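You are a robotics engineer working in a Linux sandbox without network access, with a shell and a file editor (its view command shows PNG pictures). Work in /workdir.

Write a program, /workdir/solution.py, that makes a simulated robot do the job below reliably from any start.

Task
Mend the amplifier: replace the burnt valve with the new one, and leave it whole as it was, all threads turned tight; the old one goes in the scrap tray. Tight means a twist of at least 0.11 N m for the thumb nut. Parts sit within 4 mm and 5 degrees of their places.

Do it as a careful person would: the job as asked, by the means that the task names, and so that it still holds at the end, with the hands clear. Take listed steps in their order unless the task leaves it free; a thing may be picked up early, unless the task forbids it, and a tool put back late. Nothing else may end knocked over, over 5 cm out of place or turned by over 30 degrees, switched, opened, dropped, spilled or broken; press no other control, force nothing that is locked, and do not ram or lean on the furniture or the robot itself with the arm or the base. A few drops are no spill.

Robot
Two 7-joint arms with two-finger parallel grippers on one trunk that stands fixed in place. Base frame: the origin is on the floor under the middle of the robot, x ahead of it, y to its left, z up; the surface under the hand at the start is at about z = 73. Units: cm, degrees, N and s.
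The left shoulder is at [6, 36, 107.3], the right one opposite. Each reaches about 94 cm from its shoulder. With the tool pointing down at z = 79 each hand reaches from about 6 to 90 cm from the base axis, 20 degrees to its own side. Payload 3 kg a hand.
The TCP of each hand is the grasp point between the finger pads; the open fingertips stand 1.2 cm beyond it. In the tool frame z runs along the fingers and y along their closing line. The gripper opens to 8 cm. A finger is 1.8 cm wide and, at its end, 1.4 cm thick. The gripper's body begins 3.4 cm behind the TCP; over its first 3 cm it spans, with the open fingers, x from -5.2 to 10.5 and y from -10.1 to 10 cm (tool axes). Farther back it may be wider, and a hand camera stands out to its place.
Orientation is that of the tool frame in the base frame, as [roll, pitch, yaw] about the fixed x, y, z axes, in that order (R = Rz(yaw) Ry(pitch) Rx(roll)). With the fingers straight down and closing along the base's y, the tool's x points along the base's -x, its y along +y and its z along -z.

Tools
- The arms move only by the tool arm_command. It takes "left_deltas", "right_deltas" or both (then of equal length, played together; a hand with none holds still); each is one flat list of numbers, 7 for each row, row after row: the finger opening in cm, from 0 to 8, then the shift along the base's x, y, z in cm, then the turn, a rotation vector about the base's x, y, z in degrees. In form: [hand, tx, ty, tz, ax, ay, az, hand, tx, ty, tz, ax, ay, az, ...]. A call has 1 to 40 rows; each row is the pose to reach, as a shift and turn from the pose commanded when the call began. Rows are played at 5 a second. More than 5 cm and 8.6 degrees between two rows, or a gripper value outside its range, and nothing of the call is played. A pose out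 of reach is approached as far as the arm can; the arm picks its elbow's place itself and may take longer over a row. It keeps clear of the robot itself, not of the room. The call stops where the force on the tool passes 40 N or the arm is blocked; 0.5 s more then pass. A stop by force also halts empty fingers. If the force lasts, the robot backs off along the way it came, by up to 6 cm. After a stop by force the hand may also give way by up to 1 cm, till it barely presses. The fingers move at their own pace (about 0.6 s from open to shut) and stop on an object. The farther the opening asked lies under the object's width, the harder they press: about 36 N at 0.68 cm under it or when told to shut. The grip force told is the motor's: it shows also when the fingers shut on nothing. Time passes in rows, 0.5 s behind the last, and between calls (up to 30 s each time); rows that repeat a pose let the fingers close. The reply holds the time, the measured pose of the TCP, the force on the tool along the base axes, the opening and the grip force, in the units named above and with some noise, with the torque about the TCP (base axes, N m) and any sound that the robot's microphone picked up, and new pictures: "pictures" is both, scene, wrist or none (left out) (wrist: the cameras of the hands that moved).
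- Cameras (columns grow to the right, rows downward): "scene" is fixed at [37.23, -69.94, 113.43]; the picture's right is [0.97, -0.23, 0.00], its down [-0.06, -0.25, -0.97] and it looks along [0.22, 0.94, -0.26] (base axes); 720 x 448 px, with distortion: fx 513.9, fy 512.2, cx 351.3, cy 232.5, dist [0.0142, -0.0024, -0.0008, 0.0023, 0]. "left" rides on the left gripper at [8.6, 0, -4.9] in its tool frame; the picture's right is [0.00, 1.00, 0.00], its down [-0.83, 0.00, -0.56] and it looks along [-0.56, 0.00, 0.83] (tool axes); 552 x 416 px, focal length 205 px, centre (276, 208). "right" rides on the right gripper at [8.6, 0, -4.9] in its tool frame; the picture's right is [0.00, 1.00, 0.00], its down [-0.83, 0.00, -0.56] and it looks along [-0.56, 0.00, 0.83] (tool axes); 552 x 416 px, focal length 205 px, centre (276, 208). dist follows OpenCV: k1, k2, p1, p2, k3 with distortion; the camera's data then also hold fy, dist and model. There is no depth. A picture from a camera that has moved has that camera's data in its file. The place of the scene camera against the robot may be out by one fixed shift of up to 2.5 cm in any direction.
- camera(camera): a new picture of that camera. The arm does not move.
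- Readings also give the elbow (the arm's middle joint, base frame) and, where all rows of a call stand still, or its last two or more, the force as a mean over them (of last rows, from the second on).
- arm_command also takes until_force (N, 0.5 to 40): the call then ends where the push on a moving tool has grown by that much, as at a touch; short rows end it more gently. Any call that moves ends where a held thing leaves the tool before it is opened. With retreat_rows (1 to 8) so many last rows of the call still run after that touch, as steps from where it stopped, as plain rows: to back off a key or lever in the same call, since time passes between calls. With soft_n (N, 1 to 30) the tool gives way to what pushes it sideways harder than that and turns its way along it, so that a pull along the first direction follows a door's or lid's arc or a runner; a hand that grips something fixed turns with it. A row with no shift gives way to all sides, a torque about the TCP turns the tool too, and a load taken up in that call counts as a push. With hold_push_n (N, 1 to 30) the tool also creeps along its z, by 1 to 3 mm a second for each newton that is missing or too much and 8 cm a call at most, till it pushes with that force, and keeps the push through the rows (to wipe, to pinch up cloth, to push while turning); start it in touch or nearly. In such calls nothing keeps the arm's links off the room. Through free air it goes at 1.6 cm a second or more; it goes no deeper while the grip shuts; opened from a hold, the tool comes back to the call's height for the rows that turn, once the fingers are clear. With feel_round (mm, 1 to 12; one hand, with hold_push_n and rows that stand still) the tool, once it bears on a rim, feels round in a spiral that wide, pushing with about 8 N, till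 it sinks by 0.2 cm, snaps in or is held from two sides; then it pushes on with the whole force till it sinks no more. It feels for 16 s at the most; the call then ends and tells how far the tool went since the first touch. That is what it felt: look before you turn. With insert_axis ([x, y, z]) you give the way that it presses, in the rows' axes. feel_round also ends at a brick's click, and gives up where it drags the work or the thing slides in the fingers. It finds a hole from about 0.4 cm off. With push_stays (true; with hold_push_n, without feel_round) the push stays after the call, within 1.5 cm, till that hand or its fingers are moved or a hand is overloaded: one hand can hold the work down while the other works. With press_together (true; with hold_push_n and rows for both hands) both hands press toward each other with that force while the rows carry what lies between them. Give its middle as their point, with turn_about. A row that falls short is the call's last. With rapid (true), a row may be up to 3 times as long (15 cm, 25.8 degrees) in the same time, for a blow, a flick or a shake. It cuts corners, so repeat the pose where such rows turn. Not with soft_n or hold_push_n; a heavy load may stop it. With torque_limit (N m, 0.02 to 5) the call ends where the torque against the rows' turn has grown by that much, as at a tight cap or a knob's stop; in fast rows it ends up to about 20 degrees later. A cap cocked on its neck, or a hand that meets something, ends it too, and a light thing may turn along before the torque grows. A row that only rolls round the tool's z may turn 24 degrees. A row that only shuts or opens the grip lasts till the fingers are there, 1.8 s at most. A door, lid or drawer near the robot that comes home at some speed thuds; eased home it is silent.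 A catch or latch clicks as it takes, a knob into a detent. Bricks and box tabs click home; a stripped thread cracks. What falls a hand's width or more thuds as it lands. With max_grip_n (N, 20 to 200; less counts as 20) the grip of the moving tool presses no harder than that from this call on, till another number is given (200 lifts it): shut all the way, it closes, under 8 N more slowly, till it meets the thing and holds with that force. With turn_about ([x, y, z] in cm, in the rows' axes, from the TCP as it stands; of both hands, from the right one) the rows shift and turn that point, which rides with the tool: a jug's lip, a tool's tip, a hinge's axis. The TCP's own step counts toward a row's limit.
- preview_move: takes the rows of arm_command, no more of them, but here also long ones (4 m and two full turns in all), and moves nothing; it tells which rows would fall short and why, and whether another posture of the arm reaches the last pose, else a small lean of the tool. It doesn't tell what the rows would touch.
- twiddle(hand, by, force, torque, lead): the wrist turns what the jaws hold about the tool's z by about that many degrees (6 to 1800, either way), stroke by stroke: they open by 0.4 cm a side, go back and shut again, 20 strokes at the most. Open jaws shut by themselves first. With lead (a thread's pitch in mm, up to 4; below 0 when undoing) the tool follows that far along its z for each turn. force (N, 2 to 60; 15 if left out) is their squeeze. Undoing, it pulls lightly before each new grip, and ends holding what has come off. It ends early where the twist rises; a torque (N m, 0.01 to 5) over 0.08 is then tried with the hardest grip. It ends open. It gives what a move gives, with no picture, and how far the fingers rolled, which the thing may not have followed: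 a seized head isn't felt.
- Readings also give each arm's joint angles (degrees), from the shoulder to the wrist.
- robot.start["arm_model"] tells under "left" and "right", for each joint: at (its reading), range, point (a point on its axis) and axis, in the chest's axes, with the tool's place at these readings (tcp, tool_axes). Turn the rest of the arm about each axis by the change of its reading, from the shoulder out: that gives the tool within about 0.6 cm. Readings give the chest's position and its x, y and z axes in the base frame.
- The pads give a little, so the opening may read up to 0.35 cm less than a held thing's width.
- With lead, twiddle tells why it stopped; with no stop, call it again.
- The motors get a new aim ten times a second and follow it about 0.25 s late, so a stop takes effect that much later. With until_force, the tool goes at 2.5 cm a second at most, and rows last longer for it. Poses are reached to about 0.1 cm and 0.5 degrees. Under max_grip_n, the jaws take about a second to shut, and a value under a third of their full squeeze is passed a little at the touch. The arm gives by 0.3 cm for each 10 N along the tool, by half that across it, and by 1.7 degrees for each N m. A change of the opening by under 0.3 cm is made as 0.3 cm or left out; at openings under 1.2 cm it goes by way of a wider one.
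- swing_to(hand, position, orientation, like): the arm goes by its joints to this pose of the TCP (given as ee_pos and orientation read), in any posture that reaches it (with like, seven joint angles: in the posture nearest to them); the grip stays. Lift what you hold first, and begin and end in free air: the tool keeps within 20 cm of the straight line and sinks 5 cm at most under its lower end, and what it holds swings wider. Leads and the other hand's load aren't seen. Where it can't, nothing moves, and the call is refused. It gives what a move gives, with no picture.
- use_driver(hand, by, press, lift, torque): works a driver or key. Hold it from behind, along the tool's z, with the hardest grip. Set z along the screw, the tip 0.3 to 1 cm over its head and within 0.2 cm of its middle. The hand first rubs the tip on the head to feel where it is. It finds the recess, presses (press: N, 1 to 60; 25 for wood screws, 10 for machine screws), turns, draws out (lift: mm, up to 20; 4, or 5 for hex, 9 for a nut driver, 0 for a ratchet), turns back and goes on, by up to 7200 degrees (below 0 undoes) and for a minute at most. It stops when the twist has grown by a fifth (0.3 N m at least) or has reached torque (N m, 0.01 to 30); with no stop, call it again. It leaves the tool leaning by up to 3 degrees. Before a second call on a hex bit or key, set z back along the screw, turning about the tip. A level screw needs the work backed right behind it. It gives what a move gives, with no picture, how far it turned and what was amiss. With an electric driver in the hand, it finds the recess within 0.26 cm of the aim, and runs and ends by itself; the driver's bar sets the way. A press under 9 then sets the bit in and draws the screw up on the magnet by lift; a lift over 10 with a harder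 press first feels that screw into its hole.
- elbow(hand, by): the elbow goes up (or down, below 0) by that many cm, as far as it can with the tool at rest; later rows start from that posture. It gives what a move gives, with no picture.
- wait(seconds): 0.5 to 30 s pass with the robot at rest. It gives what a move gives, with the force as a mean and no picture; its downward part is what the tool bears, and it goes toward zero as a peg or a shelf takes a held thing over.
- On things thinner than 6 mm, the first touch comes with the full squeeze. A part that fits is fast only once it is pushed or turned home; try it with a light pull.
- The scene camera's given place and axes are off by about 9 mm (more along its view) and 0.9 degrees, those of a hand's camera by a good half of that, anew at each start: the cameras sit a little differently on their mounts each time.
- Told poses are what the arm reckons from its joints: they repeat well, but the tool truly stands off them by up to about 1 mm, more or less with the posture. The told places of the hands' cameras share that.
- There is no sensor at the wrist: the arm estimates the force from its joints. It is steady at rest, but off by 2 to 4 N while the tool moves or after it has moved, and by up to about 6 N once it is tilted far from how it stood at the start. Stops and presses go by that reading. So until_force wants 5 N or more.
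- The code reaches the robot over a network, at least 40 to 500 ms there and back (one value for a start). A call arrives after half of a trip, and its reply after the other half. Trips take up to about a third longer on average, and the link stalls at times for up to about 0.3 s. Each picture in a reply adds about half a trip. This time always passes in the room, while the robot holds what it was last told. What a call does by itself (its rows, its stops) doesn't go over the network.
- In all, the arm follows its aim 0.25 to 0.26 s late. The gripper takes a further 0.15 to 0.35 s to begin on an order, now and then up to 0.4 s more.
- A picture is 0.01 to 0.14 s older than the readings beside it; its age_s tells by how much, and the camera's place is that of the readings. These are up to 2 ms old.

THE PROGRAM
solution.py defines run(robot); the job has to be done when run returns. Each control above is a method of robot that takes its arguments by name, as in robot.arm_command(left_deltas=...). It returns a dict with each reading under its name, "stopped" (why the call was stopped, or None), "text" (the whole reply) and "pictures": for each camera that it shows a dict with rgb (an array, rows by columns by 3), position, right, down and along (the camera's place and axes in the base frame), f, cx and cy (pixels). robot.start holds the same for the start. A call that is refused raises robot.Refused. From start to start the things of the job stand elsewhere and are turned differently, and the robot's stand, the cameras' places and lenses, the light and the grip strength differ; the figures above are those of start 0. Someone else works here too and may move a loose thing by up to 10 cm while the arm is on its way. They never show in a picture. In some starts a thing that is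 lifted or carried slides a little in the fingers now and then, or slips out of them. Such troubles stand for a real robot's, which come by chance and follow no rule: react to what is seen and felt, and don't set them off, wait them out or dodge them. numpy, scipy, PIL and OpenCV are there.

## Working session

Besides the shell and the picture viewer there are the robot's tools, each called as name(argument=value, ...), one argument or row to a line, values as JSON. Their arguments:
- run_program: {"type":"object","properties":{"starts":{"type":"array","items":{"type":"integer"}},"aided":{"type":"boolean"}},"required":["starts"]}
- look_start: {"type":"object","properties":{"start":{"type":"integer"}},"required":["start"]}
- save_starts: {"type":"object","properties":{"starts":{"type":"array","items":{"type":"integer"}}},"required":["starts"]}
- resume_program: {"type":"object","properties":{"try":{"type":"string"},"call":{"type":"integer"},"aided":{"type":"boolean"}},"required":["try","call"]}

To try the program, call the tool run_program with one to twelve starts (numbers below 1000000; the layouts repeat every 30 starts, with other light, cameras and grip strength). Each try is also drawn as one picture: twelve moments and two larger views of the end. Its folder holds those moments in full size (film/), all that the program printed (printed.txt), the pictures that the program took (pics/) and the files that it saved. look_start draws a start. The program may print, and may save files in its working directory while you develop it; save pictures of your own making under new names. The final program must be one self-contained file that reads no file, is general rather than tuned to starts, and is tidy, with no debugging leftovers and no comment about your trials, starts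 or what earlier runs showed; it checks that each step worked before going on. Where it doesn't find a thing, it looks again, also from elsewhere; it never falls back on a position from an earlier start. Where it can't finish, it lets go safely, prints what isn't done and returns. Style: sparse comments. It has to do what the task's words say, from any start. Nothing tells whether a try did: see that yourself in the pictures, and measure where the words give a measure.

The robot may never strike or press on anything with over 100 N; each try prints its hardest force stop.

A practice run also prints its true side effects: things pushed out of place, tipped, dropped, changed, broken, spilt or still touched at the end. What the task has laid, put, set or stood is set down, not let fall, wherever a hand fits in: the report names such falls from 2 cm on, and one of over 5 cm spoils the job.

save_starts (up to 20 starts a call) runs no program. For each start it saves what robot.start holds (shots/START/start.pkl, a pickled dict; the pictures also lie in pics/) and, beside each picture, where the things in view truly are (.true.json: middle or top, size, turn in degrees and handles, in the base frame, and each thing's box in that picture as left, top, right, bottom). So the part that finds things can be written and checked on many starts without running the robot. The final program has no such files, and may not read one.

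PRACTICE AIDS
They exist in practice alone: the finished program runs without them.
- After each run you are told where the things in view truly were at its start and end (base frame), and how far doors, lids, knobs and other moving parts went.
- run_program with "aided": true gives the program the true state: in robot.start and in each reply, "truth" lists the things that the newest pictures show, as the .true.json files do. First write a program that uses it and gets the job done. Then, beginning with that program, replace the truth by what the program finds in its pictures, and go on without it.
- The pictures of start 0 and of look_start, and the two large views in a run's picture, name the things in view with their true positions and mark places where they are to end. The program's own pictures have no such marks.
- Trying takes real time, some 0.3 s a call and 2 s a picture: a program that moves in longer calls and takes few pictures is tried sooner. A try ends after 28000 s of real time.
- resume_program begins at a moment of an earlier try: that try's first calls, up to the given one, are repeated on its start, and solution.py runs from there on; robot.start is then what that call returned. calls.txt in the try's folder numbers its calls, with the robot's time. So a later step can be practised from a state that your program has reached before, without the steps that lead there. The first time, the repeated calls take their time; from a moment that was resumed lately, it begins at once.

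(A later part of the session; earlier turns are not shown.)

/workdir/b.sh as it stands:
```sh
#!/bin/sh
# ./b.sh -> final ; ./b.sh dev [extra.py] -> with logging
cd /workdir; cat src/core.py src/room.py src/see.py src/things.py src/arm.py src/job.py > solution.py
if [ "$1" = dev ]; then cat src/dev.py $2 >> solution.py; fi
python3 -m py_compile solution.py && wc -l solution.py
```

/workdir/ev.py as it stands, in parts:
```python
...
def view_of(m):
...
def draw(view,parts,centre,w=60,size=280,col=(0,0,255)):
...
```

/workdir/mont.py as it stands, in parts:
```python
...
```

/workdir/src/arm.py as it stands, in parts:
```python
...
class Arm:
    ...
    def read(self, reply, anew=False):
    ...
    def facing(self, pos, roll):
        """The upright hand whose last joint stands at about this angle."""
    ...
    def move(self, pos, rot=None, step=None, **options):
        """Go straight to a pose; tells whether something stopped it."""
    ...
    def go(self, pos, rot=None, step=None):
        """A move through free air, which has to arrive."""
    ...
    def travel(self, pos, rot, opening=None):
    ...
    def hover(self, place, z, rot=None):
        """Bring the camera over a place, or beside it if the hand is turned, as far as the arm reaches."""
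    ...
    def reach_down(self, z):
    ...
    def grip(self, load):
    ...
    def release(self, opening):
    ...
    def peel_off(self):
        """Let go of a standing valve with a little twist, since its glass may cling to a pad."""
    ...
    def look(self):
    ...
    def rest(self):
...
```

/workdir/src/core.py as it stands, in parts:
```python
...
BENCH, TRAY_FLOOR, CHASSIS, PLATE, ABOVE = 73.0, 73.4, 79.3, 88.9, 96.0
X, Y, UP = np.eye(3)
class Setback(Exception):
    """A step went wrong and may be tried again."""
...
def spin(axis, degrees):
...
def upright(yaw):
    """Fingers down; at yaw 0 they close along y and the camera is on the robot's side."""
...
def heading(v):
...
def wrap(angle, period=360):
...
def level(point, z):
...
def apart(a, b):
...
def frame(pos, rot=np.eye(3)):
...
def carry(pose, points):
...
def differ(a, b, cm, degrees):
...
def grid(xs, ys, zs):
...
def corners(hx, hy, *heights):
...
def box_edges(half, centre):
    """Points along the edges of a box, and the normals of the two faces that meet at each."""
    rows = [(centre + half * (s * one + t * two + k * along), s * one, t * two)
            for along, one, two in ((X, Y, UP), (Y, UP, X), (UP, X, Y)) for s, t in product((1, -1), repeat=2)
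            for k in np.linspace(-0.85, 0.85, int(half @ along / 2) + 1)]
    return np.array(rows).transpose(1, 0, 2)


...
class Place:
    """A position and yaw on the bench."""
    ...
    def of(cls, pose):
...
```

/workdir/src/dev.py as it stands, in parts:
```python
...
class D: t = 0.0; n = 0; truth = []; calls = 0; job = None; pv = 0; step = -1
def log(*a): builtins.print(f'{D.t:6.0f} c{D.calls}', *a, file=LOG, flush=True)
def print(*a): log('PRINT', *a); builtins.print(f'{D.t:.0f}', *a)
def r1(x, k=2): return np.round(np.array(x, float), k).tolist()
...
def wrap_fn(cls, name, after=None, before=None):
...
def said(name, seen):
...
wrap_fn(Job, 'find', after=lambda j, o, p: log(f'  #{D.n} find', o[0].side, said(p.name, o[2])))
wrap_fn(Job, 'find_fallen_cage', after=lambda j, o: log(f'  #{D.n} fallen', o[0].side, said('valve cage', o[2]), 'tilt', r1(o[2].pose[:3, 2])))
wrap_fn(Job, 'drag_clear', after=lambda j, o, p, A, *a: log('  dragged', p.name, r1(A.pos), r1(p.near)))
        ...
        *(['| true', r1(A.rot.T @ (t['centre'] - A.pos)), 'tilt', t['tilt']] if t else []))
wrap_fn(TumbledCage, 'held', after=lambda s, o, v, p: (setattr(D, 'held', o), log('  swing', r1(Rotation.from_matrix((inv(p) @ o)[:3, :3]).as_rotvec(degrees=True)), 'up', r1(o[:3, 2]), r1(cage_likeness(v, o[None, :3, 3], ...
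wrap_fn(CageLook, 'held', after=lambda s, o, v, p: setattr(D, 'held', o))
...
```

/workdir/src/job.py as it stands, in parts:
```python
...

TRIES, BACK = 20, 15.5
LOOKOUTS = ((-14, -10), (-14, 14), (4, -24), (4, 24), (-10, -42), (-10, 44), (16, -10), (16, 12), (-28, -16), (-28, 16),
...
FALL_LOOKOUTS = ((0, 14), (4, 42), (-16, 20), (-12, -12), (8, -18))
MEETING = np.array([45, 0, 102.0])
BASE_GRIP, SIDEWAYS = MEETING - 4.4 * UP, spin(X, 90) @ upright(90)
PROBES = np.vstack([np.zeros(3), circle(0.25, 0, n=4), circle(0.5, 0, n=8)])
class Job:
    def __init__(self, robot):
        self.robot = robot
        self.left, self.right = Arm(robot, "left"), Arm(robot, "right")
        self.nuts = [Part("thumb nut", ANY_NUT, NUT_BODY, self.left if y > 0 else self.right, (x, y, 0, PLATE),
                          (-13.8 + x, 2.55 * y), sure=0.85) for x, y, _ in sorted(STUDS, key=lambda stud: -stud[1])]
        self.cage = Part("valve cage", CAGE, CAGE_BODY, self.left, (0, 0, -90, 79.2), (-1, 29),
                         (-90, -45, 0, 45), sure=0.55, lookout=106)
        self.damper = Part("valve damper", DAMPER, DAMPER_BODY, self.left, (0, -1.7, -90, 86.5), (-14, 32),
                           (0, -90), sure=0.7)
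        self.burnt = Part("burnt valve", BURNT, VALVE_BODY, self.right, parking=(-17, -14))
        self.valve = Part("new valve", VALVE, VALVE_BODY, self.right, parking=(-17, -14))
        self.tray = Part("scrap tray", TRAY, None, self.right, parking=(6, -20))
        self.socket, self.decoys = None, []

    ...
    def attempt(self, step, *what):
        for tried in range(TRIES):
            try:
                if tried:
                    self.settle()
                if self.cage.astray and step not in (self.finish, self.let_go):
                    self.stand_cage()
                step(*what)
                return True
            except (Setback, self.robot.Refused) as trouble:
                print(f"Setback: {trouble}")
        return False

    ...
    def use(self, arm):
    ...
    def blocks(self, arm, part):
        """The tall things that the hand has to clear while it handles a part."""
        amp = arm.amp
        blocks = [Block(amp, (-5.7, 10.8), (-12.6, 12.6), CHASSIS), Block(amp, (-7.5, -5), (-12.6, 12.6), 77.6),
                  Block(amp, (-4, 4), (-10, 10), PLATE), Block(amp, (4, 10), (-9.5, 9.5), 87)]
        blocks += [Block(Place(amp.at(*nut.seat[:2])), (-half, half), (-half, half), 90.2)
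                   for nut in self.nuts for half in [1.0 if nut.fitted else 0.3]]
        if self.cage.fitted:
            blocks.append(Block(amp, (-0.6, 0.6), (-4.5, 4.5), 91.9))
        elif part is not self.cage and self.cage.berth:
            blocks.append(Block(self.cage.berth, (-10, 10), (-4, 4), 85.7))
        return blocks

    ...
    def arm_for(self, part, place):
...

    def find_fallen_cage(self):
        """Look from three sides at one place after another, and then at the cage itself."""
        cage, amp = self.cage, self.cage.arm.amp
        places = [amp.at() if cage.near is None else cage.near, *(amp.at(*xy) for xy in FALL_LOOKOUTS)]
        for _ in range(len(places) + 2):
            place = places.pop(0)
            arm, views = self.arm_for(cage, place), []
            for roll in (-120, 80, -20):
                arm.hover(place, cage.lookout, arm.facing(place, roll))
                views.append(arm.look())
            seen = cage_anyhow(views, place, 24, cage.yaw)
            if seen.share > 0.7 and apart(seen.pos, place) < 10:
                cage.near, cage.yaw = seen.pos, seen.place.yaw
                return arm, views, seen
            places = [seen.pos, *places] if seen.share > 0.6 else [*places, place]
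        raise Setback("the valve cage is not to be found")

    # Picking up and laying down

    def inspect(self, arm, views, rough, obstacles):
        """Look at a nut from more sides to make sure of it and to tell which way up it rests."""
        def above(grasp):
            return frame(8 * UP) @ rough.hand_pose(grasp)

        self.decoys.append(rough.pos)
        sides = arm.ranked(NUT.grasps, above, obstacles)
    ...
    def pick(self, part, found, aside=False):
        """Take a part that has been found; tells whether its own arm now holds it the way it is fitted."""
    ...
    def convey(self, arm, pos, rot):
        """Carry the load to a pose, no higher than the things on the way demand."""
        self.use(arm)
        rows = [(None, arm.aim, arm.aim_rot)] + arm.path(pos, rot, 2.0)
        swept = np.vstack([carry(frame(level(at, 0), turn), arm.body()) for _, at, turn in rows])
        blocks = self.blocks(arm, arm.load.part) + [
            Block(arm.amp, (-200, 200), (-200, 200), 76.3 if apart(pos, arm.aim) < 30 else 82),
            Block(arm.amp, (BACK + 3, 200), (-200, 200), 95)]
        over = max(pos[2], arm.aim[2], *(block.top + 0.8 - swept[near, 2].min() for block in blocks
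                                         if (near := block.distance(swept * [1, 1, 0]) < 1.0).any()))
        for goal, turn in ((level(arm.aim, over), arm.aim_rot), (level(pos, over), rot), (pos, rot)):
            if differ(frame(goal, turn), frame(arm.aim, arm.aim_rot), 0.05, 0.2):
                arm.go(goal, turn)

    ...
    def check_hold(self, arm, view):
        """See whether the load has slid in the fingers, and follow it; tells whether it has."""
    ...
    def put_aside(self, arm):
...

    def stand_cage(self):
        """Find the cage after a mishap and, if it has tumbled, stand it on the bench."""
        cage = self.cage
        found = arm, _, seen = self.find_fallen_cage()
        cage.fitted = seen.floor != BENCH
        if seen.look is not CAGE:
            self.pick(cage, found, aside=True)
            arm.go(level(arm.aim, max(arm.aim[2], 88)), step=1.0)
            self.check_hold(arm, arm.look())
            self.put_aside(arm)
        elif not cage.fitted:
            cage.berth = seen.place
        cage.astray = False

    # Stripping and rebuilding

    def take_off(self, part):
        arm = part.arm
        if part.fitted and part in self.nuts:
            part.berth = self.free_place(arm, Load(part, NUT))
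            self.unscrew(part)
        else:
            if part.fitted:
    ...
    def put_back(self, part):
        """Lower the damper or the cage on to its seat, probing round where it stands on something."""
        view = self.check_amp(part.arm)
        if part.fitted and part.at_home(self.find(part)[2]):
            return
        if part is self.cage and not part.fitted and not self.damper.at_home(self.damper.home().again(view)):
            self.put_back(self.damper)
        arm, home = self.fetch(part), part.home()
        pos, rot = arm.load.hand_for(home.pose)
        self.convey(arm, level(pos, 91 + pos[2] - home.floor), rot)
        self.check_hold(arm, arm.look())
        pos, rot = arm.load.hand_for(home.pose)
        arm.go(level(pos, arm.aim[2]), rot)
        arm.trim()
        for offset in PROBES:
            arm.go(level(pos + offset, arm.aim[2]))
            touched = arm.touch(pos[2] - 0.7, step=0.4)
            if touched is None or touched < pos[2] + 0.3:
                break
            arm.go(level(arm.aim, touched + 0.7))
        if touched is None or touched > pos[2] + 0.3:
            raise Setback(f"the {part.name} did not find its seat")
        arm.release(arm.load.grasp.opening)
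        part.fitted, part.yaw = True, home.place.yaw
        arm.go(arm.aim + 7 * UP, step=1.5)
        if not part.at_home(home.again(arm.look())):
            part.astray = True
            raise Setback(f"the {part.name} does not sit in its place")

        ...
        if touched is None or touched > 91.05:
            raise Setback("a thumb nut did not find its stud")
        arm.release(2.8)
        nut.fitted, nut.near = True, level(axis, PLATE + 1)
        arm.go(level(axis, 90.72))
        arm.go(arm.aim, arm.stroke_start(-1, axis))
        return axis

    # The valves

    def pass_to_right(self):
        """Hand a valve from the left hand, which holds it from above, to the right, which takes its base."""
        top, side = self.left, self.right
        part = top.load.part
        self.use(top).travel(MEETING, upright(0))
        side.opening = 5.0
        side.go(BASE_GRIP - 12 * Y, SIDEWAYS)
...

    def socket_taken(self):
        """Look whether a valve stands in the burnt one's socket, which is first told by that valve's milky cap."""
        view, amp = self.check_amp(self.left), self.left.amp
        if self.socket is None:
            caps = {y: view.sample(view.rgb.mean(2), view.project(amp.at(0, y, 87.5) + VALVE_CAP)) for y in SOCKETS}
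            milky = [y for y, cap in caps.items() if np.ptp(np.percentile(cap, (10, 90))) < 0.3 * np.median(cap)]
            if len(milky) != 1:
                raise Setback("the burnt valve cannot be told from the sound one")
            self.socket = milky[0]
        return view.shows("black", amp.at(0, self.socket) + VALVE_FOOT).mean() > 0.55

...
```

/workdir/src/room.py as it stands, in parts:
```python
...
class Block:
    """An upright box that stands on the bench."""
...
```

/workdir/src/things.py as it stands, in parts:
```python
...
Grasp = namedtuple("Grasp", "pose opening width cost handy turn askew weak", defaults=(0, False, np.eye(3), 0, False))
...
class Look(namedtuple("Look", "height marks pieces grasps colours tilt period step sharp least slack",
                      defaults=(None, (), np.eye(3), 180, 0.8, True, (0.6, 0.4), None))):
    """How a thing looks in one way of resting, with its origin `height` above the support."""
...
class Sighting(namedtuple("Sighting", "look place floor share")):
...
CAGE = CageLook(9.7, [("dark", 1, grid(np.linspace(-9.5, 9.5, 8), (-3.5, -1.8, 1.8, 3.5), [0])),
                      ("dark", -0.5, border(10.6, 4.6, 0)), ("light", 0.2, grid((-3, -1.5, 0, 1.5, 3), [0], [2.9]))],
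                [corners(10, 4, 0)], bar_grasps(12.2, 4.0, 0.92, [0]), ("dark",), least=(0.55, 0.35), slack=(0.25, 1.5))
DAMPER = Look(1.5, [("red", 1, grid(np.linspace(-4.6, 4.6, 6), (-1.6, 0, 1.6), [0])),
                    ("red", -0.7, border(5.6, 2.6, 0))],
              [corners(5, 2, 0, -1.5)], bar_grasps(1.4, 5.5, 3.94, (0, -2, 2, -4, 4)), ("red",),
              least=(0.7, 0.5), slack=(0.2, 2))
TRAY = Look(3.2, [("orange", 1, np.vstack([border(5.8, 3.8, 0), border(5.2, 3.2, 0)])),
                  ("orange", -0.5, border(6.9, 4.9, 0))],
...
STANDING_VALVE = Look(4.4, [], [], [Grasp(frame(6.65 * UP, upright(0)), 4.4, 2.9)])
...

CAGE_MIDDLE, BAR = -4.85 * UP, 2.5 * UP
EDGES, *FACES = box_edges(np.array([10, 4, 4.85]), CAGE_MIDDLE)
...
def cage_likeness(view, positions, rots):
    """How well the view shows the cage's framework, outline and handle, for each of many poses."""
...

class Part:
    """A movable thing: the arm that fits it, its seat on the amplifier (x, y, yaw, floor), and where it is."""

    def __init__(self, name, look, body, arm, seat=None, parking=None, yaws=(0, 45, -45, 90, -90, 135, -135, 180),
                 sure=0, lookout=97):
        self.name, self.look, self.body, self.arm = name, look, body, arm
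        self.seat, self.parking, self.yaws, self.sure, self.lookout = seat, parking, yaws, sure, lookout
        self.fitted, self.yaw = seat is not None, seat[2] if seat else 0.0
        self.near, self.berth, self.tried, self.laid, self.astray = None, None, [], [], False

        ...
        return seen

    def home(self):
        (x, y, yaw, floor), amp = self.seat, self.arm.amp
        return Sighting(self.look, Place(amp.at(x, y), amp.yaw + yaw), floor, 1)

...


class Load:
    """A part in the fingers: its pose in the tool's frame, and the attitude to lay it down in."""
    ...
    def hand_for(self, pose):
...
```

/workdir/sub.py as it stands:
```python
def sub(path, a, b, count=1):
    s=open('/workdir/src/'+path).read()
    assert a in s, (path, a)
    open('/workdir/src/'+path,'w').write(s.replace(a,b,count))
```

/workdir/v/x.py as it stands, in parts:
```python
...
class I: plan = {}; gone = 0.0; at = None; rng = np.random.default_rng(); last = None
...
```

```bash
cd /workdir; cp -r src v/src_053; python3 - <<'E'
from sub import sub
import re
s=open('src/things.py').read()
a=s.index('CAGE_MIDDLE, BAR'); b=s.index('class Part:')
new='''BAR = 2.5 * UP
HANDLE = np.vstack([BAR + grid(np.linspace(-2.4, 2.4, 5), [0], [0]), grid((-3.3, 3.3), [0], (0.7, 1.6))])


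class Box:
    """A box of one colour, with its origin on top, that can be told in any attitude."""

    def __init__(self, half, colour, inside, beyond, *marks):
        self.middle, self.colour, self.beyond = -half[2] * UP, colour, beyond
        self.edges, *self.faces = box_edges(np.array(half), self.middle)
        self.marks = [(colour, inside, self.edges - 0.3 * sum(self.faces)), *marks]
        self.corners = corners(*half[:2], 0, -2 * half[2])

    def likeness(self, view, positions, rots):
        """How well the view shows the box's marks and its outline, for each of many poses."""
        def shows(name, points):
            return view.shows(name, positions[:, None] + points @ rots.transpose(0, 2, 1))

        eye = np.einsum("nji,nj->ni", rots, view.origin - positions)
        rim = np.not_equal(*(eye @ normals.T > (self.edges * normals).sum(1) for normals in self.faces))
        beyond = (shows(self.colour, self.edges + 0.4 * sum(self.faces)) * rim).sum(1) / np.maximum(rim.sum(1), 1)
        return sum(weight * shows(name, points).mean(1) for name, weight, points in self.marks) + self.beyond * beyond

    def resting_height(self, turns):
        return BENCH - (self.corners @ turns.as_matrix()[:, 2].T).min(0)

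    def locate(self, views, centre, radius, n=40000):
        """The box's pose and likeness: the best of many guesses, each improved by trial."""
        rng = np.random.default_rng()
        askew, brood = rng.random(n) < 0.5, 1
        rolls, pitches = rng.choice((0, 90), n) + askew * rng.normal(0, 25, n), askew * rng.normal(0, 35, n)
        turns = Rotation.from_euler("xyz", np.column_stack([rolls, pitches, rng.uniform(0, 360, n)]), degrees=True)
        positions = centre + rng.uniform(-radius, radius, (n, 3)) - turns.apply(self.middle)
        positions[:, 2] = self.resting_height(turns) + askew * rng.uniform(-5, 17, n).clip(0)
        for size in 2.5 * 0.8 ** np.arange(18):
            rots, sunk = turns.as_matrix(), self.resting_height(turns) - 0.3 - positions[:, 2]
            scores = np.mean([self.likeness(view, positions, rots) for view in views], 0) - sunk.clip(0)
            best = scores.reshape(-1, brood).argmax(1) + np.arange(0, len(scores), brood)
            best = best[np.argsort(-scores[best])[:int(100 * size) + 5]]
            pose, brood = frame(positions[best[0]], rots[best[0]]), 6000 // len(best)
            parents = np.repeat(best, brood)
            steps = np.tile(np.linspace(0, size, brood), len(best))[:, None] * rng.normal(size=(len(parents), 6))
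            positions = positions[parents] + steps[:, :3]
            turns = Rotation.from_rotvec(0.12 * steps[:, 3:]) * turns[parents]
        return pose, scores.max()


class TumbledCage(Look):
    BOX = Box((10, 4, 4.85), "dark", 0.6, -0.5, ("dark", 0.1, grid((-7, -2, 2, 7), (-2, 2), [0])),
              ("thin", 0.3, HANDLE))

    @classmethod
    def at(cls, pose):
        """The cage in this pose above its place, with pinches all round the bar of its handle."""
        tilt, grasps = pose[:3, :3], []
        for (lean, opening), side, flip in product(((0, 4), (25, 4), (45, 2.6), (60, 2), (70, 1.9)), (1, -1), (0, 180)):
            hold = pose @ frame(BAR, spin(X, side * lean)) @ frame(0.004 * lean * UP, upright(flip))
            grasps.append(Grasp(hold, opening, 0.92, 0.01 * lean + 1 + hold[2, 2], turn=tilt.T))
        return cls(pose[2, 3], [], [], grasps, tilt=tilt, slack=(1, 5))

    def again(self, view, seen):
        return seen if view.shows("thin", carry(seen.pose, HANDLE)).mean() > 0.3 else None

    def held(self, view, pose):
        """The held cage's pose after it has swung about its bar."""
        poses = np.array([pose @ frame(BAR, spin(X, swing)) @ frame(-BAR) for swing in range(-90, 91, 3)])
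        return poses[self.BOX.likeness(view, poses[:, :3, 3], poses[:, :3, :3]).argmax()]


class TumbledDamper(Look):
    BOX = Box((5, 2, 0.75), "red", 1, -0.8)

    @classmethod
    def at(cls, pose):
        """The damper in this pose above its place: taken across it is laid flat, taken by its faces it is tipped."""
        tilt, grasps = pose[:3, :3], []
        leans = [(0, 0), (0, 180), (20, 0), (20, 180), (-20, 0), (-20, 180), (42, 0), (-42, 180)]
        for dx, roll, (lean, flip) in product((0, -2, 2, -4, 4), (0, 180, 90, -90), leans):
            across = roll % 180 == 0
            hold = (pose @ frame(cls.BOX.middle + dx * X, spin(X, roll))
                    @ frame((0.65 + 0.004 * abs(lean) if across else 1.3) * UP, spin(Y, lean) @ upright(flip)))
            if hold[2, 2] < -0.55 and (across or not lean):
                grasps.append(Grasp(hold, *((5.8, 3.94) if across else (3.5, 1.45)), 1.2 + hold[2, 2] + 0.03 * abs(dx),
                                    turn=spin(X, -roll if across else -0.69 * roll) @ tilt.T, askew=0.5))
        return cls(pose[2, 3], [], [], grasps, tilt=tilt)

    def again(self, view, seen):
        return seen if view.shows("red", carry(seen.pose, self.BOX.marks[0][2])).mean() > 0.3 else None


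'''
s=s[:a]+new+s[b:]
open('src/things.py','w').write(s)
sub('core.py','int(half @ along / 2) + 1)]','int(half @ along / 3) + 3)]')
sub('things.py','''                 sure=0, lookout=97):
        self.name, self.look, self.body, self.arm = name, look, body, arm
''','''                 sure=0, lookout=97, tumbled=None):
        self.name, self.look, self.tumbled, self.body, self.arm = name, look, tumbled, body, arm
''')
sub('things.py','''    def home(self):
''','''    def spot_anyhow(self, views, centre, radius):
        """A sighting in whatever attitude."""
        pose, alike = self.tumbled.BOX.locate(views, centre, radius)
        pose = pose @ frame(0, spin(UP, 180 * (abs(wrap(heading(pose[:, 0]) - self.yaw)) > 90)))
        place = Place.of(pose)
        level_ones = (Sighting(self.look, place, floor, alike) for floor in (BENCH, self.seat[3]))
        return next((seen for seen in level_ones if not differ(seen.pose, pose, 0.5, 4)),
                    Sighting(self.tumbled.at(inv(place.pose(BENCH)) @ pose), place, BENCH, alike))

    def home(self):
''')
sub('job.py','''(-90, -45, 0, 45), sure=0.55, lookout=106)''','''(-90, -45, 0, 45), sure=0.55, lookout=106, tumbled=TumbledCage)''')
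sub('job.py','''(0, -90), sure=0.7)''','''(0, -90), sure=0.7, tumbled=TumbledDamper)''')
sub('job.py','''                if self.cage.astray and step not in (self.finish, self.let_go):
                    self.stand_cage()
''','''                for part in (self.cage, self.damper):
                    if part.astray and step not in (self.finish, self.let_go):
                        self.recover(part)
''')
s=open('src/job.py').read()
a=s.index('    def find_fallen_cage'); b=s.index('    # Picking up and laying down')
s=s[:a]+'''    def find_fallen(self, part):
        """Look from three sides at one place after another, and then at the part itself."""
        amp = part.arm.amp
        places = [amp.at() if part.near is None else part.near, *(amp.at(*xy) for xy in FALL_LOOKOUTS)]
        for _ in range(len(places) + 2):
            place = places.pop(0)
            arm, views = self.arm_for(part, place), []
            for roll in (-120, 80, -20):
                arm.hover(place, max(part.lookout, 102), arm.facing(place, roll))
                views.append(arm.look())
            seen = part.spot_anyhow(views, place, 24)
            if seen.share > 0.7 and apart(seen.pos, place) < 10:
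                part.near, part.yaw = seen.pos, seen.place.yaw
                return arm, views, seen
            places = [seen.pos, *places] if seen.share > 0.6 else [*places, place]
        raise Setback(f"the {part.name} is not to be found")

'''+s[b:]
a=s.index('    def stand_cage'); b=s.index('    # Stripping and rebuilding')
s=s[:a]+'''    def recover(self, part):
        """Find the cage or the damper after a mishap, and lay it out on the bench unless it stands well."""
        found = arm, _, seen = self.find_fallen(part)
        part.fitted = seen.floor != BENCH
        if seen.look is not CAGE and not part.fitted:
            self.pick(part, found, aside=True)
            if part is self.cage:
                arm.go(level(arm.aim, max(arm.aim[2], 88)), step=1.0)
                self.check_hold(arm, arm.look())
            self.put_aside(arm)
        elif not part.fitted:
            part.berth = seen.place
        part.astray = False

'''+s[b:]
a=s.index('    # The valves'); b=s.index('    def socket_taken')
s=s[:a]+'''    # From hand to hand: the left holds from above, the right from the side

    def right_takes(self, load):
        side = self.right
        side.opening = load.grasp.opening + 0.7
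        side.go(SIDE_GRIP - 12 * Y, SIDEWAYS)
        side.go(SIDE_GRIP - 5 * Y, step=2.0)
        if side.move(SIDE_GRIP, step=0.5, until_force=8):
            raise Setback(f"the right hand met the {load.part.name} too early")
        side.grip(load)

    def left_takes(self, load, pos, rot):
        top, opening = self.left, load.grasp.opening + 0.2
        try:
            top.travel(pos + 7 * UP, rot, opening)
            top.go(pos + 3.8 * UP)
            top.reach_down(pos[2])
            top.grip(load)
            self.right.release(opening)
        finally:
            if not top.load:
                top.go(pos + 7 * UP, step=1.5)
                top.rest()

    def part_hands(self):
        self.right.go(SIDE_GRIP - 9 * Y, step=1.5)
        self.right.go(SIDE_GRIP - 28 * Y, upright(90))

    def pass_to_right(self):
        top, valve = self.left, self.left.load.part
        self.use(top).travel(MEETING, upright(0))
        try:
            self.right_takes(Load(valve, valve.look))
            top.peel_off()
            top.go(MEETING + 7 * UP, step=1.5)
            top.rest()
        finally:
            self.part_hands()
        return self.right

    def pass_to_left(self):
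        side = self.right
        side.travel(SIDE_GRIP - 12 * Y, upright(90))
        side.go(SIDE_GRIP - 6 * Y, SIDEWAYS)
        side.go(SIDE_GRIP)
        try:
            self.left_takes(Load(side.load.part, STANDING_VALVE), MEETING, upright(0))
        finally:
            self.part_hands()
        side.rest()

    def turn_over(self):
        """The right hand takes the damper by its end, rolls it over and gives it back."""
        top, load = self.left, self.left.load
        pos, rot = load.hand_for(frame(SIDE_GRIP + [0, 4, 0.75], spin(UP, -90)))
        self.use(top).travel(pos, rot)
        try:
            self.right_takes(Load(load.part, DAMPER, BY_ITS_END))
            top.release(load.grasp.opening)
            top.go(pos + [0, 3, 7], step=1.5)
            self.right.go(SIDE_GRIP, SIDEWAYS @ spin(UP, 180))
            self.left_takes(load, pos, rot)
        finally:
            self.part_hands()

    # The valves

'''+s[b:]
s=s.replace('BASE_GRIP','SIDE_GRIP')
open('src/job.py','w').write(s)
sub('job.py','''        if touched is None or touched > pos[2] + 0.3:
            raise''','''        if touched is None or touched > pos[2] + 0.3:
            if touched and part is self.damper:  # its hollows may face up
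                self.turn_over()
            raise''')
sub('things.py','''TRAY = Look(3.2,''','''BY_ITS_END = Grasp(frame([4, 0, 0.75], spin(Y, 90) @ upright(0)), 5.5, 3.94, turn=spin(Y, -90))
TRAY = Look(3.2,''')
sub('job.py','''        blocks = [Block(amp, (-5.7, 10.8), (-12.6, 12.6), CHASSIS), Block(amp, (-7.5, -5), (-12.6, 12.6), 77.6),
                  Block(amp, (-4, 4), (-10, 10), PLATE), Block(amp, (4, 10), (-9.5, 9.5), 87)]
''','''        blocks = [Block(amp, (-5.7, 10.8), (-12.6, 12.6), CHASSIS), Block(amp, (-7.5, -5), (-12.6, 12.6), 77.6),
                  Block(amp, (-1.5, 1.5), (-6.1, 2.7), 87.7), Block(amp, (4, 10), (-9.5, 9.5), 87)]
''')
sub('job.py','''            blocks.append(Block(amp, (-0.6, 0.6), (-4.5, 4.5), 91.9))
''','''            blocks += [Block(amp, (-4, 4), (-10, 10), PLATE), Block(amp, (-0.6, 0.6), (-4.5, 4.5), 91.9)]
''')
sub('dev.py',"""wrap_fn(Job, 'find_fallen_cage', after=lambda j, o: log(f'  #{D.n} fallen', o[0].side, said('valve cage', o[2]), 'tilt', r1(o[2].pose[:3, 2])))""","""wrap_fn(Job, 'find_fallen', after=lambda j, o, p: log(f'  #{D.n} fallen', o[0].side, said(p.name, o[2]), 'up', r1(o[2].pose[:3, 2]), 'x', r1(o[2].pose[:3, 0])))
wrap_fn(Part, 'spot_anyhow', after=lambda p, o, *a: log(f'  #{D.n} anyhow', r1(o.pos, 1), round(o.share, 2)))
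wrap_fn(Job, 'turn_over', after=lambda j, o: log('  turned over', j.right.joints))""")
sub('dev.py','cage_likeness(v,','s.BOX.likeness(v,')
E
awk 'length>120' src/{core,room,see,things,arm,job}.py; ./b.sh; python3 -c "import solution"; sed -n 1,40p ev.py; python3 lg2.py 052_start59 500 900 | head -40
```

```text
1813 solution.py
import runpy,sys,time
from data import *
from mont import mont
G={}
exec(''.join(open(f'src/{f}.py').read() for f in ('core','room','see','things','arm','job')),G)
globals().update({k:v for k,v in G.items() if not k.startswith('__')})
def tr(m,name): return [t for t in m['truth'] if t['name']==name]
def view_of(m):
    P=pic(m); mt=np.array(m['mount']) if 'mount' in m else np.load(f"{m['run']}/mount_{m['side']}.npy")
    if norm(mt[:3])<4: mt=mt+np.r_[camera_axes(P)@(np.array(P['position'])-m['pos']),0,0,0]
    return View(P,np.array(m['pos']),mt)
def draw(view,parts,centre,w=60,size=280,col=(0,0,255)):
    u=view.project(np.array(centre,float)); s=size/w
    im=cv2.warpAffine(view.picture['rgb'][...,::-1],np.array([[s,0,size/2-s*u[0]],[0,s,size/2-s*u[1]]]),(size,size),flags=cv2.INTER_CUBIC)
    for p in parts:
        h=cv2.convexHull(np.float32((view.project(p)-u)*s+size/2)); cv2.polylines(im,[np.int32(h*16)],True,col,1,cv2.LINE_AA,4)
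    return im
 504 c192 #30 berth [49.6,46.0] 0.0 
 515 c199 grip left valve damper 3.96 35.5 [63.6,12.3,87.89] handy 
 520 c202 DROPPED valve damper [55.2,32.6,92.4] local [-8.4,18.6,92.4] 
 520 c202 ! the valve damper slipped out of the fingers 
 580 c240 STEP 8 burnt valve 
 592 c247 grip left burnt valve 2.9 35.0 [63.59,9.42,85.55] ([0.0,0.0,6.6],'z',[-0.0,0.0,-1.0],'turn',0) 
 599 c250 DROPPED burnt valve [54.3,4.8,100.6] local [-9.3,-9.2,100.6] 
 599 c250 ! the burnt valve slipped out of the fingers 
 621 c268 #54 berth [46.6,-1.5] 0.0 
 632 c275 grip right burnt valve 2.79 35.5 [50.1,-0.31,74.62] ([0.0,0.0,1.6],'z',[0.0,-0.0,-1.0],'turn',0) 
 644 c279 stop right [46.6,-1.52,74.61] touch 
 657 c292 #58 berth [45.1,1.5] 0.0 
 663 c297 ! the burnt valve is no longer where it was seen 
 701 c318 grip right burnt valve 3.08 34.7 [44.66,-1.64,74.52] handy 
 721 c326 stop right [73.3,-11.0,75.83] touch 
 729 c331 STEP 9 new valve 
 757 c348 grip right new valve 3.08 35.2 [52.1,-14.76,74.56] handy 
 778 c357 grip left new valve 2.9 35.4 [44.98,0.01,102.03] ([0.0,0.0,6.6],'z',[-0.0,0.0,-1.0],'turn',0) 
 790 c362 swing right 
 795 c364 DROPPED new valve [63.6,9.4,91.1] local [-0.0,-4.7,91.1] 
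 795 c364 ! the new valve slipped out of the fingers 
 815 c374 grip left new valve 2.88 35.0 [63.61,9.38,85.63] ([0.0,0.0,6.6],'z',[0.0,0.01,-1.0],'turn',0) 
 818 c375 stop left [63.59,9.39,85.52] touch 
 830 c381 stop left [63.61,9.39,88.87] touch 
 832 c382 STEP 10 valve damper 
 846 c389 stop left [57.91,27.59,80.92] the force on the tool passed its limit at 40 N (the readings are from 
 846 c389 ! the left hand did not get where it was sent 
 864 c399 stop left [57.94,28.07,80.67] the force on the tool passed its limit at 40 N (the readings are from 
 864 c399 ! the left hand did not get where it was sent 
 883 c409 stop left [57.82,27.22,80.94] the force on the tool passed its limit at 40 N (the readings are from 
 883 c409 ! the left hand did not get where it was sent 
```

```bash
cd /workdir
python3 - <<'E'
from sub import sub
sub('job.py','''            Block(arm.amp, (BACK + 3, 200), (-200, 200), 95)]''','''            Block(arm.amp, (-4, 4), (-10, 10), 90.2), Block(arm.amp, (BACK + 3, 200), (-200, 200), 95)]''')
E
cat data.py | head -30; python3 - <<'E'
import json
for r in ('052_start59','052_start56'):
  for l in open(f'/workdir/runs/{r}/meta.jsonl'):
    m=json.loads(l)
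    t=[t for t in m['truth'] if t['name']=='valve damper']
    if t and t[0].get('centre') and t[0]['centre'][2]<85 and m['n']<75: print(r,m['n'],m['tag'][:30],m['side'],[round(x) for x in m['pos']],t[0]['centre'],t[0]['yaw'],t[0]['tilt'])
E
```

```text
import json,glob,numpy as np,cv2,os
def load(run):
    metas=[json.loads(l) for l in open(f'{run}/meta.jsonl')]
    files=[f for f in sorted(glob.glob(f'{run}/pics/*.png'),key=lambda f:int(os.path.basename(f).split('_')[0])) if not os.path.basename(f).startswith('000') and 'scene' not in f]
    for m,f in zip(metas,files):
        assert m['side'] in f,(m,f)
        m['file']=f; m['run']=run
    return metas
def pic(m):
    P=json.load(open(m['file'].replace('.png','.json'))); P['rgb']=cv2.imread(m['file'])[...,::-1].copy(); return P
def show(run,ns,out='v/a.png',cols=3,scale=1.0):
    from mont import mont
    M={m['n']:m for m in load(run)}
    mont([M[n]['file'] for n in ns],out,cols,scale,[f"{n} {M[n]['tag']}" for n in ns])
if __name__=='__main__':
    import sys
    show('runs/'+sys.argv[1],[int(x) for x in sys.argv[4:]],cols=int(sys.argv[2]),scale=float(sys.argv[3]))
052_start59 33 close_in<find<take_off left [60, 33, 97] [57.8, 28.9, 76.7] -56.0 38
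052_start59 34 close_in<find<take_off left [54, 28, 97] [57.8, 28.9, 76.7] -56.0 38
052_start59 35 close_in<find<take_off left [65, 28, 97] [57.8, 28.9, 76.7] -56.0 38
052_start59 36 close_in<find<take_off left [73, 38, 97] [57.8, 28.9, 76.7] -56.0 38
052_start59 37 close_in<find<take_off left [45, 29, 97] [57.8, 28.9, 76.7] -56.0 38
052_start59 38 close_in<find<take_off left [65, 29, 97] [57.8, 28.9, 76.7] -56.0 38
052_start59 40 close_in<find<take_off left [58, 58, 97] [57.8, 28.9, 76.7] -56.0 38
052_start59 41 close_in<find<take_off left [55, 4, 97] [57.8, 28.9, 76.7] -56.0 38
052_start59 43 close_in<find<take_off left [75, 8, 102] [57.8, 28.9, 76.7] -56.0 38
052_start59 44 close_in<find<take_off left [41, -2, 97] [57.8, 28.9, 76.7] -56.0 38
052_start59 48 close_in<find<take_off left [63, 28, 97] [57.8, 28.9, 76.7] -56.0 38
052_start59 49 check_amp<socket_taken<scrap left [64, 14, 97] [57.8, 28.9, 76.7] -56.0 38
052_start59 50 check_amp<socket_taken<scrap left [64, 14, 97] [57.8, 28.9, 76.7] -56.0 38
052_start59 51 close_in<find<scrapped right [75, -6, 97] [57.8, 28.9, 76.7] -56.0 38
052_start59 52 close_in<find<fetch right [59, 5, 97] [57.8, 28.9, 76.7] -56.0 38
052_start59 53 close_in<find<fetch right [55, 0, 97] [57.8, 28.9, 76.7] -56.0 38
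052_start59 54 free_place<pick<fetch right [52, 0, 97] [57.8, 28.9, 76.7] -56.0 38
052_start59 55 pick<fetch<scrap right [50, 0, 82] [57.8, 28.9, 76.7] -56.0 38
052_start59 56 pick<fetch<scrap right [50, 0, 78] [57.8, 28.9, 76.7] -56.0 38
052_start59 57 close_in<find<fetch right [52, -1, 97] [57.8, 28.9, 76.7] -56.0 38
052_start59 58 free_place<pick<fetch right [52, 0, 97] [57.8, 28.9, 76.7] -56.0 38
052_start59 59 pick<fetch<scrap right [47, -1, 82] [57.8, 28.9, 76.7] -56.0 38
052_start59 60 pick<fetch<scrap right [46, -2, 78] [57.8, 28.9, 76.7] -56.0 38
052_start59 61 check_amp<socket_taken<scrap left [64, 14, 97] [57.8, 28.9, 76.7] -56.0 38
052_start59 62 close_in<find<scrapped right [76, -10, 97] [57.8, 28.9, 76.7] -56.0 38
052_start59 63 close_in<find<fetch right [52, -1, 97] [57.8, 28.9, 76.7] -56.0 38
052_start59 64 pick<fetch<scrap right [45, -1, 82] [57.8, 28.9, 76.7] -56.0 38
052_start59 65 pick<fetch<scrap right [45, -2, 78] [57.8, 28.9, 76.7] -56.0 38
052_start59 66 close_in<find<scrap right [76, -10, 97] [57.8, 28.9, 76.7] -56.0 38
052_start59 67 scrap<attempt<experiment right [73, -11, 79] [57.8, 28.9, 76.7] -56.0 38
052_start59 68 close_in<find<scrapped right [76, -10, 97] [57.8, 28.9, 76.7] -56.0 38
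052_start59 69 check_amp<socket_taken<plug_in left [64, 14, 97] [57.8, 28.9, 76.7] -56.0 38
052_start59 70 close_in<find<fetch right [52, 0, 97] [57.8, 28.9, 76.7] -56.0 38
052_start59 71 close_in<find<fetch right [59, -15, 97] [57.8, 28.9, 76.7] -56.0 38
052_start59 72 pick<fetch<plug_in right [52, -15, 82] [57.8, 28.9, 76.7] -56.0 38
052_start59 73 pick<fetch<plug_in right [52, -15, 78] [57.8, 28.9, 76.7] -56.0 38
052_start59 74 check_amp<socket_taken<plug_in left [64, 14, 97] [57.8, 28.9, 76.7] -56.0 38
052_start56 34 close_in<find<take_off left [53, 48, 97] [47.9, 48.5, 73.7] 0.0 0
052_start56 40 pick<fetch<scrap right [44, -5, 82] [47.9, 48.5, 73.7] 0.0 0
052_start56 46 pick<fetch<scrap right [43, -3, 81] [47.9, 48.5, 73.7] 0.0 0
052_start56 49 pick<fetch<scrap right [45, -7, 82] [47.9, 48.5, 73.7] 0.0 0
052_start56 65 close_in<find<fetch left [53, 49, 97] [47.9, 48.5, 73.7] 0.0 0
052_start56 66 pick<fetch<put_back left [48, 48, 81] [47.9, 48.5, 73.7] 0.0 0
052_start56 67 pick<fetch<put_back left [48, 49, 78] [47.9, 48.5, 73.7] 0.0 0
052_start56 73 close_in<find<fetch right [41, 25, 97] [33.0, 36.3, 73.7] -26.0 0
052_start56 74 close_in<find<fetch left [46, 36, 97] [33.0, 36.3, 73.7] -26.0 0
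```

```bash
cd /workdir; cat > t53.py <<'E'
from ev import *
M={m['n']:m for m in load('runs/052_start59')}
B=TumbledDamper.BOX
ims=[]
for ns in ((33,34,35),(33,37,38),(34,36,37)):
    V=[view_of(M[n]) for n in ns]
    for k in range(3):
        t=time.time(); pose,sc=B.locate(V,np.array([55,32,73.]),24)
        print(ns,np.round(carry(pose,B.middle),2),np.round(pose[:3,2],2),np.round(pose[:3,0],2),round(sc,2),round(time.time()-t,1))
    ims+=[draw(v,[carry(pose,B.corners),carry(pose,corners(5,2,0))],pose[:3,3],w=130,col=(0,255,255)) for v in V]
cv2.imwrite('v/a.png',np.vstack([np.hstack(ims[i:i+3]) for i in (0,3)]))
# no damper in view
for ns in ((52,53,54),(51,62,66)):
    V=[view_of(M[n]) for n in ns]; c=np.mean([M[n]['pos'] for n in ns],0)
    pose,sc=B.locate(V,c-[0,10,0],24); print(ns,np.round(pose[:3,3],1),round(sc,2))
E
python3 t53.py
```

```text
(33, 34, 35) [58.04 28.87 75.95] [-0.22  0.44  0.87] [-0.53  0.7  -0.49] 1.0 3.4
(33, 34, 35) [57.79 28.99 77.12] [-0.6   0.39  0.69] [ 0.38 -0.63  0.68] 1.0 3.0
(33, 34, 35) [57.72 28.94 77.03] [ 0.38 -0.61 -0.7 ] [-0.37  0.6  -0.72] 1.0 3.3
(33, 37, 38) [57.81 29.   76.9 ] [-0.15  0.66  0.73] [-0.44  0.62 -0.65] 1.0 3.3
(33, 37, 38) [57.96 28.97 76.63] [-0.38  0.45  0.81] [ 0.45 -0.67  0.59] 1.0 3.0
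(33, 37, 38) [58.04 28.96 76.25] [-0.2   0.5   0.84] [-0.51  0.68 -0.53] 1.0 2.3
(34, 36, 37) [57.88 28.88 76.65] [-0.07  0.62  0.78] [ 0.47 -0.67  0.57] 0.77 3.3
(34, 36, 37) [57.85 28.96 76.76] [-0.14  0.63  0.76] [-0.43  0.65 -0.62] 0.77 3.2
(34, 36, 37) [57.88 28.94 76.71] [-0.16  0.62  0.77] [-0.44  0.66 -0.61] 0.77 3.2
(52, 53, 54) [ 72.  -33.4  81.9] 0.62
(51, 62, 66) [ 98.  -40.8  92.5] 0.9
```

View /workdir/v/a.png

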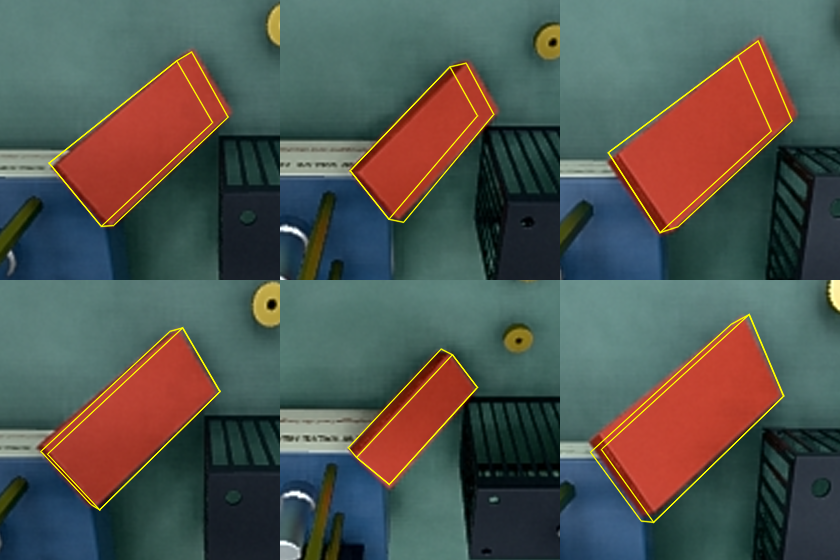

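```bash
cd /workdir; python3 - <<'E'
from sub import sub
sub('things.py','''    def __init__(self, half, colour, inside, beyond, *marks):
        self.middle, self.colour, self.beyond = -half[2] * UP, colour, beyond
        self.edges, *self.faces = box_edges(np.array(half), self.middle)
        self.marks = [(colour, inside, self.edges - 0.3 * sum(self.faces)), *marks]
        self.corners = corners(*half[:2], 0, -2 * half[2])
''','''    def __init__(self, half, colour, margin, inside, beyond, *marks):
        self.middle, self.corners = -half[2] * UP, corners(*half[:2], 0, -2 * half[2])
        self.edges, *self.faces = box_edges(np.array(half), self.middle)
        self.marks = [(colour, inside, self.edges - margin * sum(self.faces)), *marks]
        self.outside = colour, beyond, self.edges + (margin + 0.1) * sum(self.faces)
''')
sub('things.py','''        def shows(name, points):
            return view.shows(name, positions[:, None] + points @ rots.transpose(0, 2, 1))
''','''        def shows(name, weight, points):
            return weight * view.shows(name, positions[:, None] + points @ rots.transpose(0, 2, 1))
''')
sub('things.py','''        beyond = (shows(self.colour, self.edges + 0.4 * sum(self.faces)) * rim).sum(1) / np.maximum(rim.sum(1), 1)
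        return sum(weight * shows(name, points).mean(1) for name, weight, points in self.marks) + self.beyond * beyond
''','''        beyond = (shows(*self.outside) * rim).sum(1) / np.maximum(rim.sum(1), 1)
        return sum(shows(*mark).mean(1) for mark in self.marks) + beyond
''')
sub('things.py','''    def locate(self, views, centre, radius, n=40000):''','''    def locate(self, views, centre, radius, farthest, n=40000):''')
sub('things.py','''            rots, sunk = turns.as_matrix(), self.resting_height(turns) - 0.3 - positions[:, 2]
            scores = np.mean([self.likeness(view, positions, rots) for view in views], 0) - sunk.clip(0)
''','''            rots, sunk = turns.as_matrix(), self.resting_height(turns) - 0.3 - positions[:, 2]
            scores = np.mean([self.likeness(view, positions, rots) for view in views], 0)
            scores -= sunk.clip(0) + (positions[:, 0] - farthest).clip(0)
''')
sub('things.py','''"dark", 0.6, -0.5, ("dark"''','''"dark", 0.3, 0.6, -0.5, ("dark"''')
sub('things.py','''"red", 1, -0.8)''','''"red", 0.06, 1, -0.8)''')
sub('things.py','''locate(views, centre, radius)''','''locate(views, centre, radius, self.arm.amp.at(20)[0])''')
E
sed -i 's/,24)/,24,83.6)/' t53.py; python3 t53.py
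```

```text
(33, 34, 35) [57.86 28.97 76.49] [-0.36  0.53  0.77] [-0.43  0.64 -0.64] 0.95 2.6
(33, 34, 35) [57.82 28.99 76.58] [-0.34  0.56  0.76] [ 0.42 -0.63  0.66] 0.94 2.9
(33, 34, 35) [57.7  29.03 77.01] [ 0.08 -0.7  -0.71] [ 0.4  -0.63  0.66] 0.75 3.0
(33, 37, 38) [57.84 28.96 76.58] [-0.28  0.57  0.77] [ 0.43 -0.64  0.63] 0.87 3.0
(33, 37, 38) [57.92 28.95 76.5 ] [-0.13  0.58  0.8 ] [-0.47  0.68 -0.57] 0.78 2.7
(33, 37, 38) [57.79 29.   76.7 ] [-0.37  0.57  0.74] [ 0.4  -0.61  0.68] 0.87 2.8
(34, 36, 37) [58.32 28.98 75.98] [-0.3   0.42  0.85] [ 0.53 -0.67  0.52] 0.57 2.6
(34, 36, 37) [57.62 29.08 76.8 ] [-0.16  0.65  0.75] [-0.39  0.65 -0.65] 0.61 2.8
(34, 36, 37) [57.75 29.04 76.69] [-0.22  0.61  0.76] [ 0.42 -0.65  0.64] 0.66 2.8
(52, 53, 54) [ 73.5 -33.3  81. ] 0.47
(51, 62, 66) [ 76.  -32.3  83.7] 0.57
```

```bash
cd /workdir; python3 - <<'E'
from sub import sub
sub('things.py','''colour, margin, inside, beyond, *marks):''','''colour, margins, inside, beyond, *marks):''')
sub('things.py','''        self.edges, *self.faces = box_edges(np.array(half), self.middle)
        self.marks = [(colour, inside, self.edges - margin * sum(self.faces)), *marks]
        self.outside = colour, beyond, self.edges + (margin + 0.1) * sum(self.faces)
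''','''        self.edges, *self.faces = box_edges(np.array(half), self.middle)
        margin = np.resize(margins, (len(self.edges), 1))
        self.marks = [(colour, inside, self.edges - margin * sum(self.faces)), *marks]
        self.outside = colour, beyond, self.edges + (margin + 0.1) * sum(self.faces)
''')
sub('things.py','''"red", 0.06, 1, -0.8)''','''"red", (0.06, 0.35), 1, -0.8)''')
sub('things.py','''Rotation.from_rotvec(0.12 * steps[:, 3:])''','''Rotation.from_rotvec(1.2 / self.corners.max() * steps[:, 3:])''')
sub('core.py','int(half @ along / 3) + 3)]','int(half @ along / 5) + 4)]')
E
sed -i 's/range(3):/range(5):/' t53.py; python3 t53.py
```

```text
(33, 34, 35) [57.74 29.01 76.79] [-0.39  0.54  0.74] [ 0.41 -0.62  0.67] 0.96 3.1
(33, 34, 35) [57.79 29.01 76.68] [-0.43  0.51  0.75] [-0.41  0.63 -0.66] 0.97 3.1
(33, 34, 35) [57.8  29.02 76.61] [-0.3   0.57  0.76] [-0.42  0.64 -0.65] 0.97 3.7
(33, 34, 35) [57.84 28.98 76.54] [-0.37  0.54  0.76] [ 0.42 -0.63  0.65] 0.98 3.9
(33, 34, 35) [57.77 29.01 76.66] [-0.39  0.54  0.75] [ 0.41 -0.62  0.66] 0.97 3.6
(33, 37, 38) [57.83 29.   76.56] [-0.3   0.56  0.78] [-0.44  0.64 -0.63] 0.95 3.5
(33, 37, 38) [57.75 29.05 76.67] [-0.33  0.56  0.76] [-0.42  0.63 -0.65] 0.95 3.6
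(33, 37, 38) [57.81 29.   76.56] [-0.32  0.56  0.77] [-0.43  0.64 -0.64] 0.96 3.1
(33, 37, 38) [57.81 28.99 76.56] [-0.34  0.54  0.77] [-0.43  0.64 -0.64] 0.96 4.0
(33, 37, 38) [57.85 28.98 76.53] [-0.35  0.54  0.77] [-0.43  0.64 -0.64] 0.96 4.2
(34, 36, 37) [57.81 29.05 76.64] [-0.27  0.59  0.76] [-0.41  0.64 -0.65] 0.74 4.1
(34, 36, 37) [57.85 29.02 76.56] [-0.31  0.56  0.77] [-0.42  0.65 -0.64] 0.73 3.0
(34, 36, 37) [58.02 29.01 76.41] [-0.33  0.52  0.79] [ 0.44 -0.65  0.62] 0.73 2.9
(34, 36, 37) [57.84 29.05 76.57] [-0.33  0.55  0.77] [-0.42  0.64 -0.64] 0.73 2.8
(34, 36, 37) [57.84 29.03 76.57] [-0.29  0.57  0.77] [-0.42  0.65 -0.64] 0.74 2.9
(52, 53, 54) [ 74.9 -35.6  81. ] 0.56
(51, 62, 66) [ 81.7 -40.2  80. ] 0.65
```

```bash
cd /workdir; python3 - <<'E'
s=open('src/job.py').read()
a=s.index('    def find_fallen'); b=s.index('    # Picking up and laying down')
s=s[:a]+'''    def find_fallen(self, part):
        """Look from three sides at one place after another till the cage or the damper is seen, in any attitude."""
        amp, found = part.arm.amp, []
        places = [amp.at() if part.near is None else part.near, *(amp.at(*xy) for xy in FALL_LOOKOUTS)]
        for _ in range(len(places) + 2):
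            place = places.pop(0)
            arm, views = self.arm_for(part, place), []
            for roll in (-120, 80, -20):
                arm.hover(place, max(part.lookout, 102), arm.facing(place, roll))
                views.append(arm.look())
            seen = part.spot_anyhow(views, place, 24)
            if seen.share > 0.55 and apart(seen.pos, place) > 10:
                places.insert(0, seen.pos)
            elif seen.share > 0.55:
                found.append((arm, views, seen))
            if not places or found and found[-1][2].share > 0.7:
                break
        if not found:
            raise Setback(f"the {part.name} is not to be found")
        arm, views, seen = max(found, key=lambda each: each[2].share)
        part.near, part.yaw = seen.pos, seen.place.yaw
        return self.use(arm), views, seen

'''+s[b:]
open('src/job.py','w').write(s)
E
cat > e20.py <<'E'
def experiment(robot):
    job = Job(robot); steps = job.steps(); R = I.rng
    for k, s in enumerate(steps[:7]):
        if not job.attempt(*s[1:]): print('FAILED', s[0]); return
    for k in range(3):
        I.plan['valve damper'] = [(lambda A: True, (3, 20))]
        if not job.attempt(job.take_off, job.damper): print('FAILED off'); break
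        I.plan['valve damper'] = [(lambda A: True, (8, 45))] if k < 2 else []
        if not job.attempt(job.put_back, job.damper): print('FAILED back'); break
    job.attempt(job.finish)
E
cat inj.py e20.py > v/x.py; ./b.sh dev v/x.py; awk 'length>120' src/{core,room,see,things,arm,job}.py; python3 -c "import solution"; sed -i 's/^TRIES, BACK = 20/TRIES, BACK = 8/' solution.py
```

```text
1993 solution.py
```

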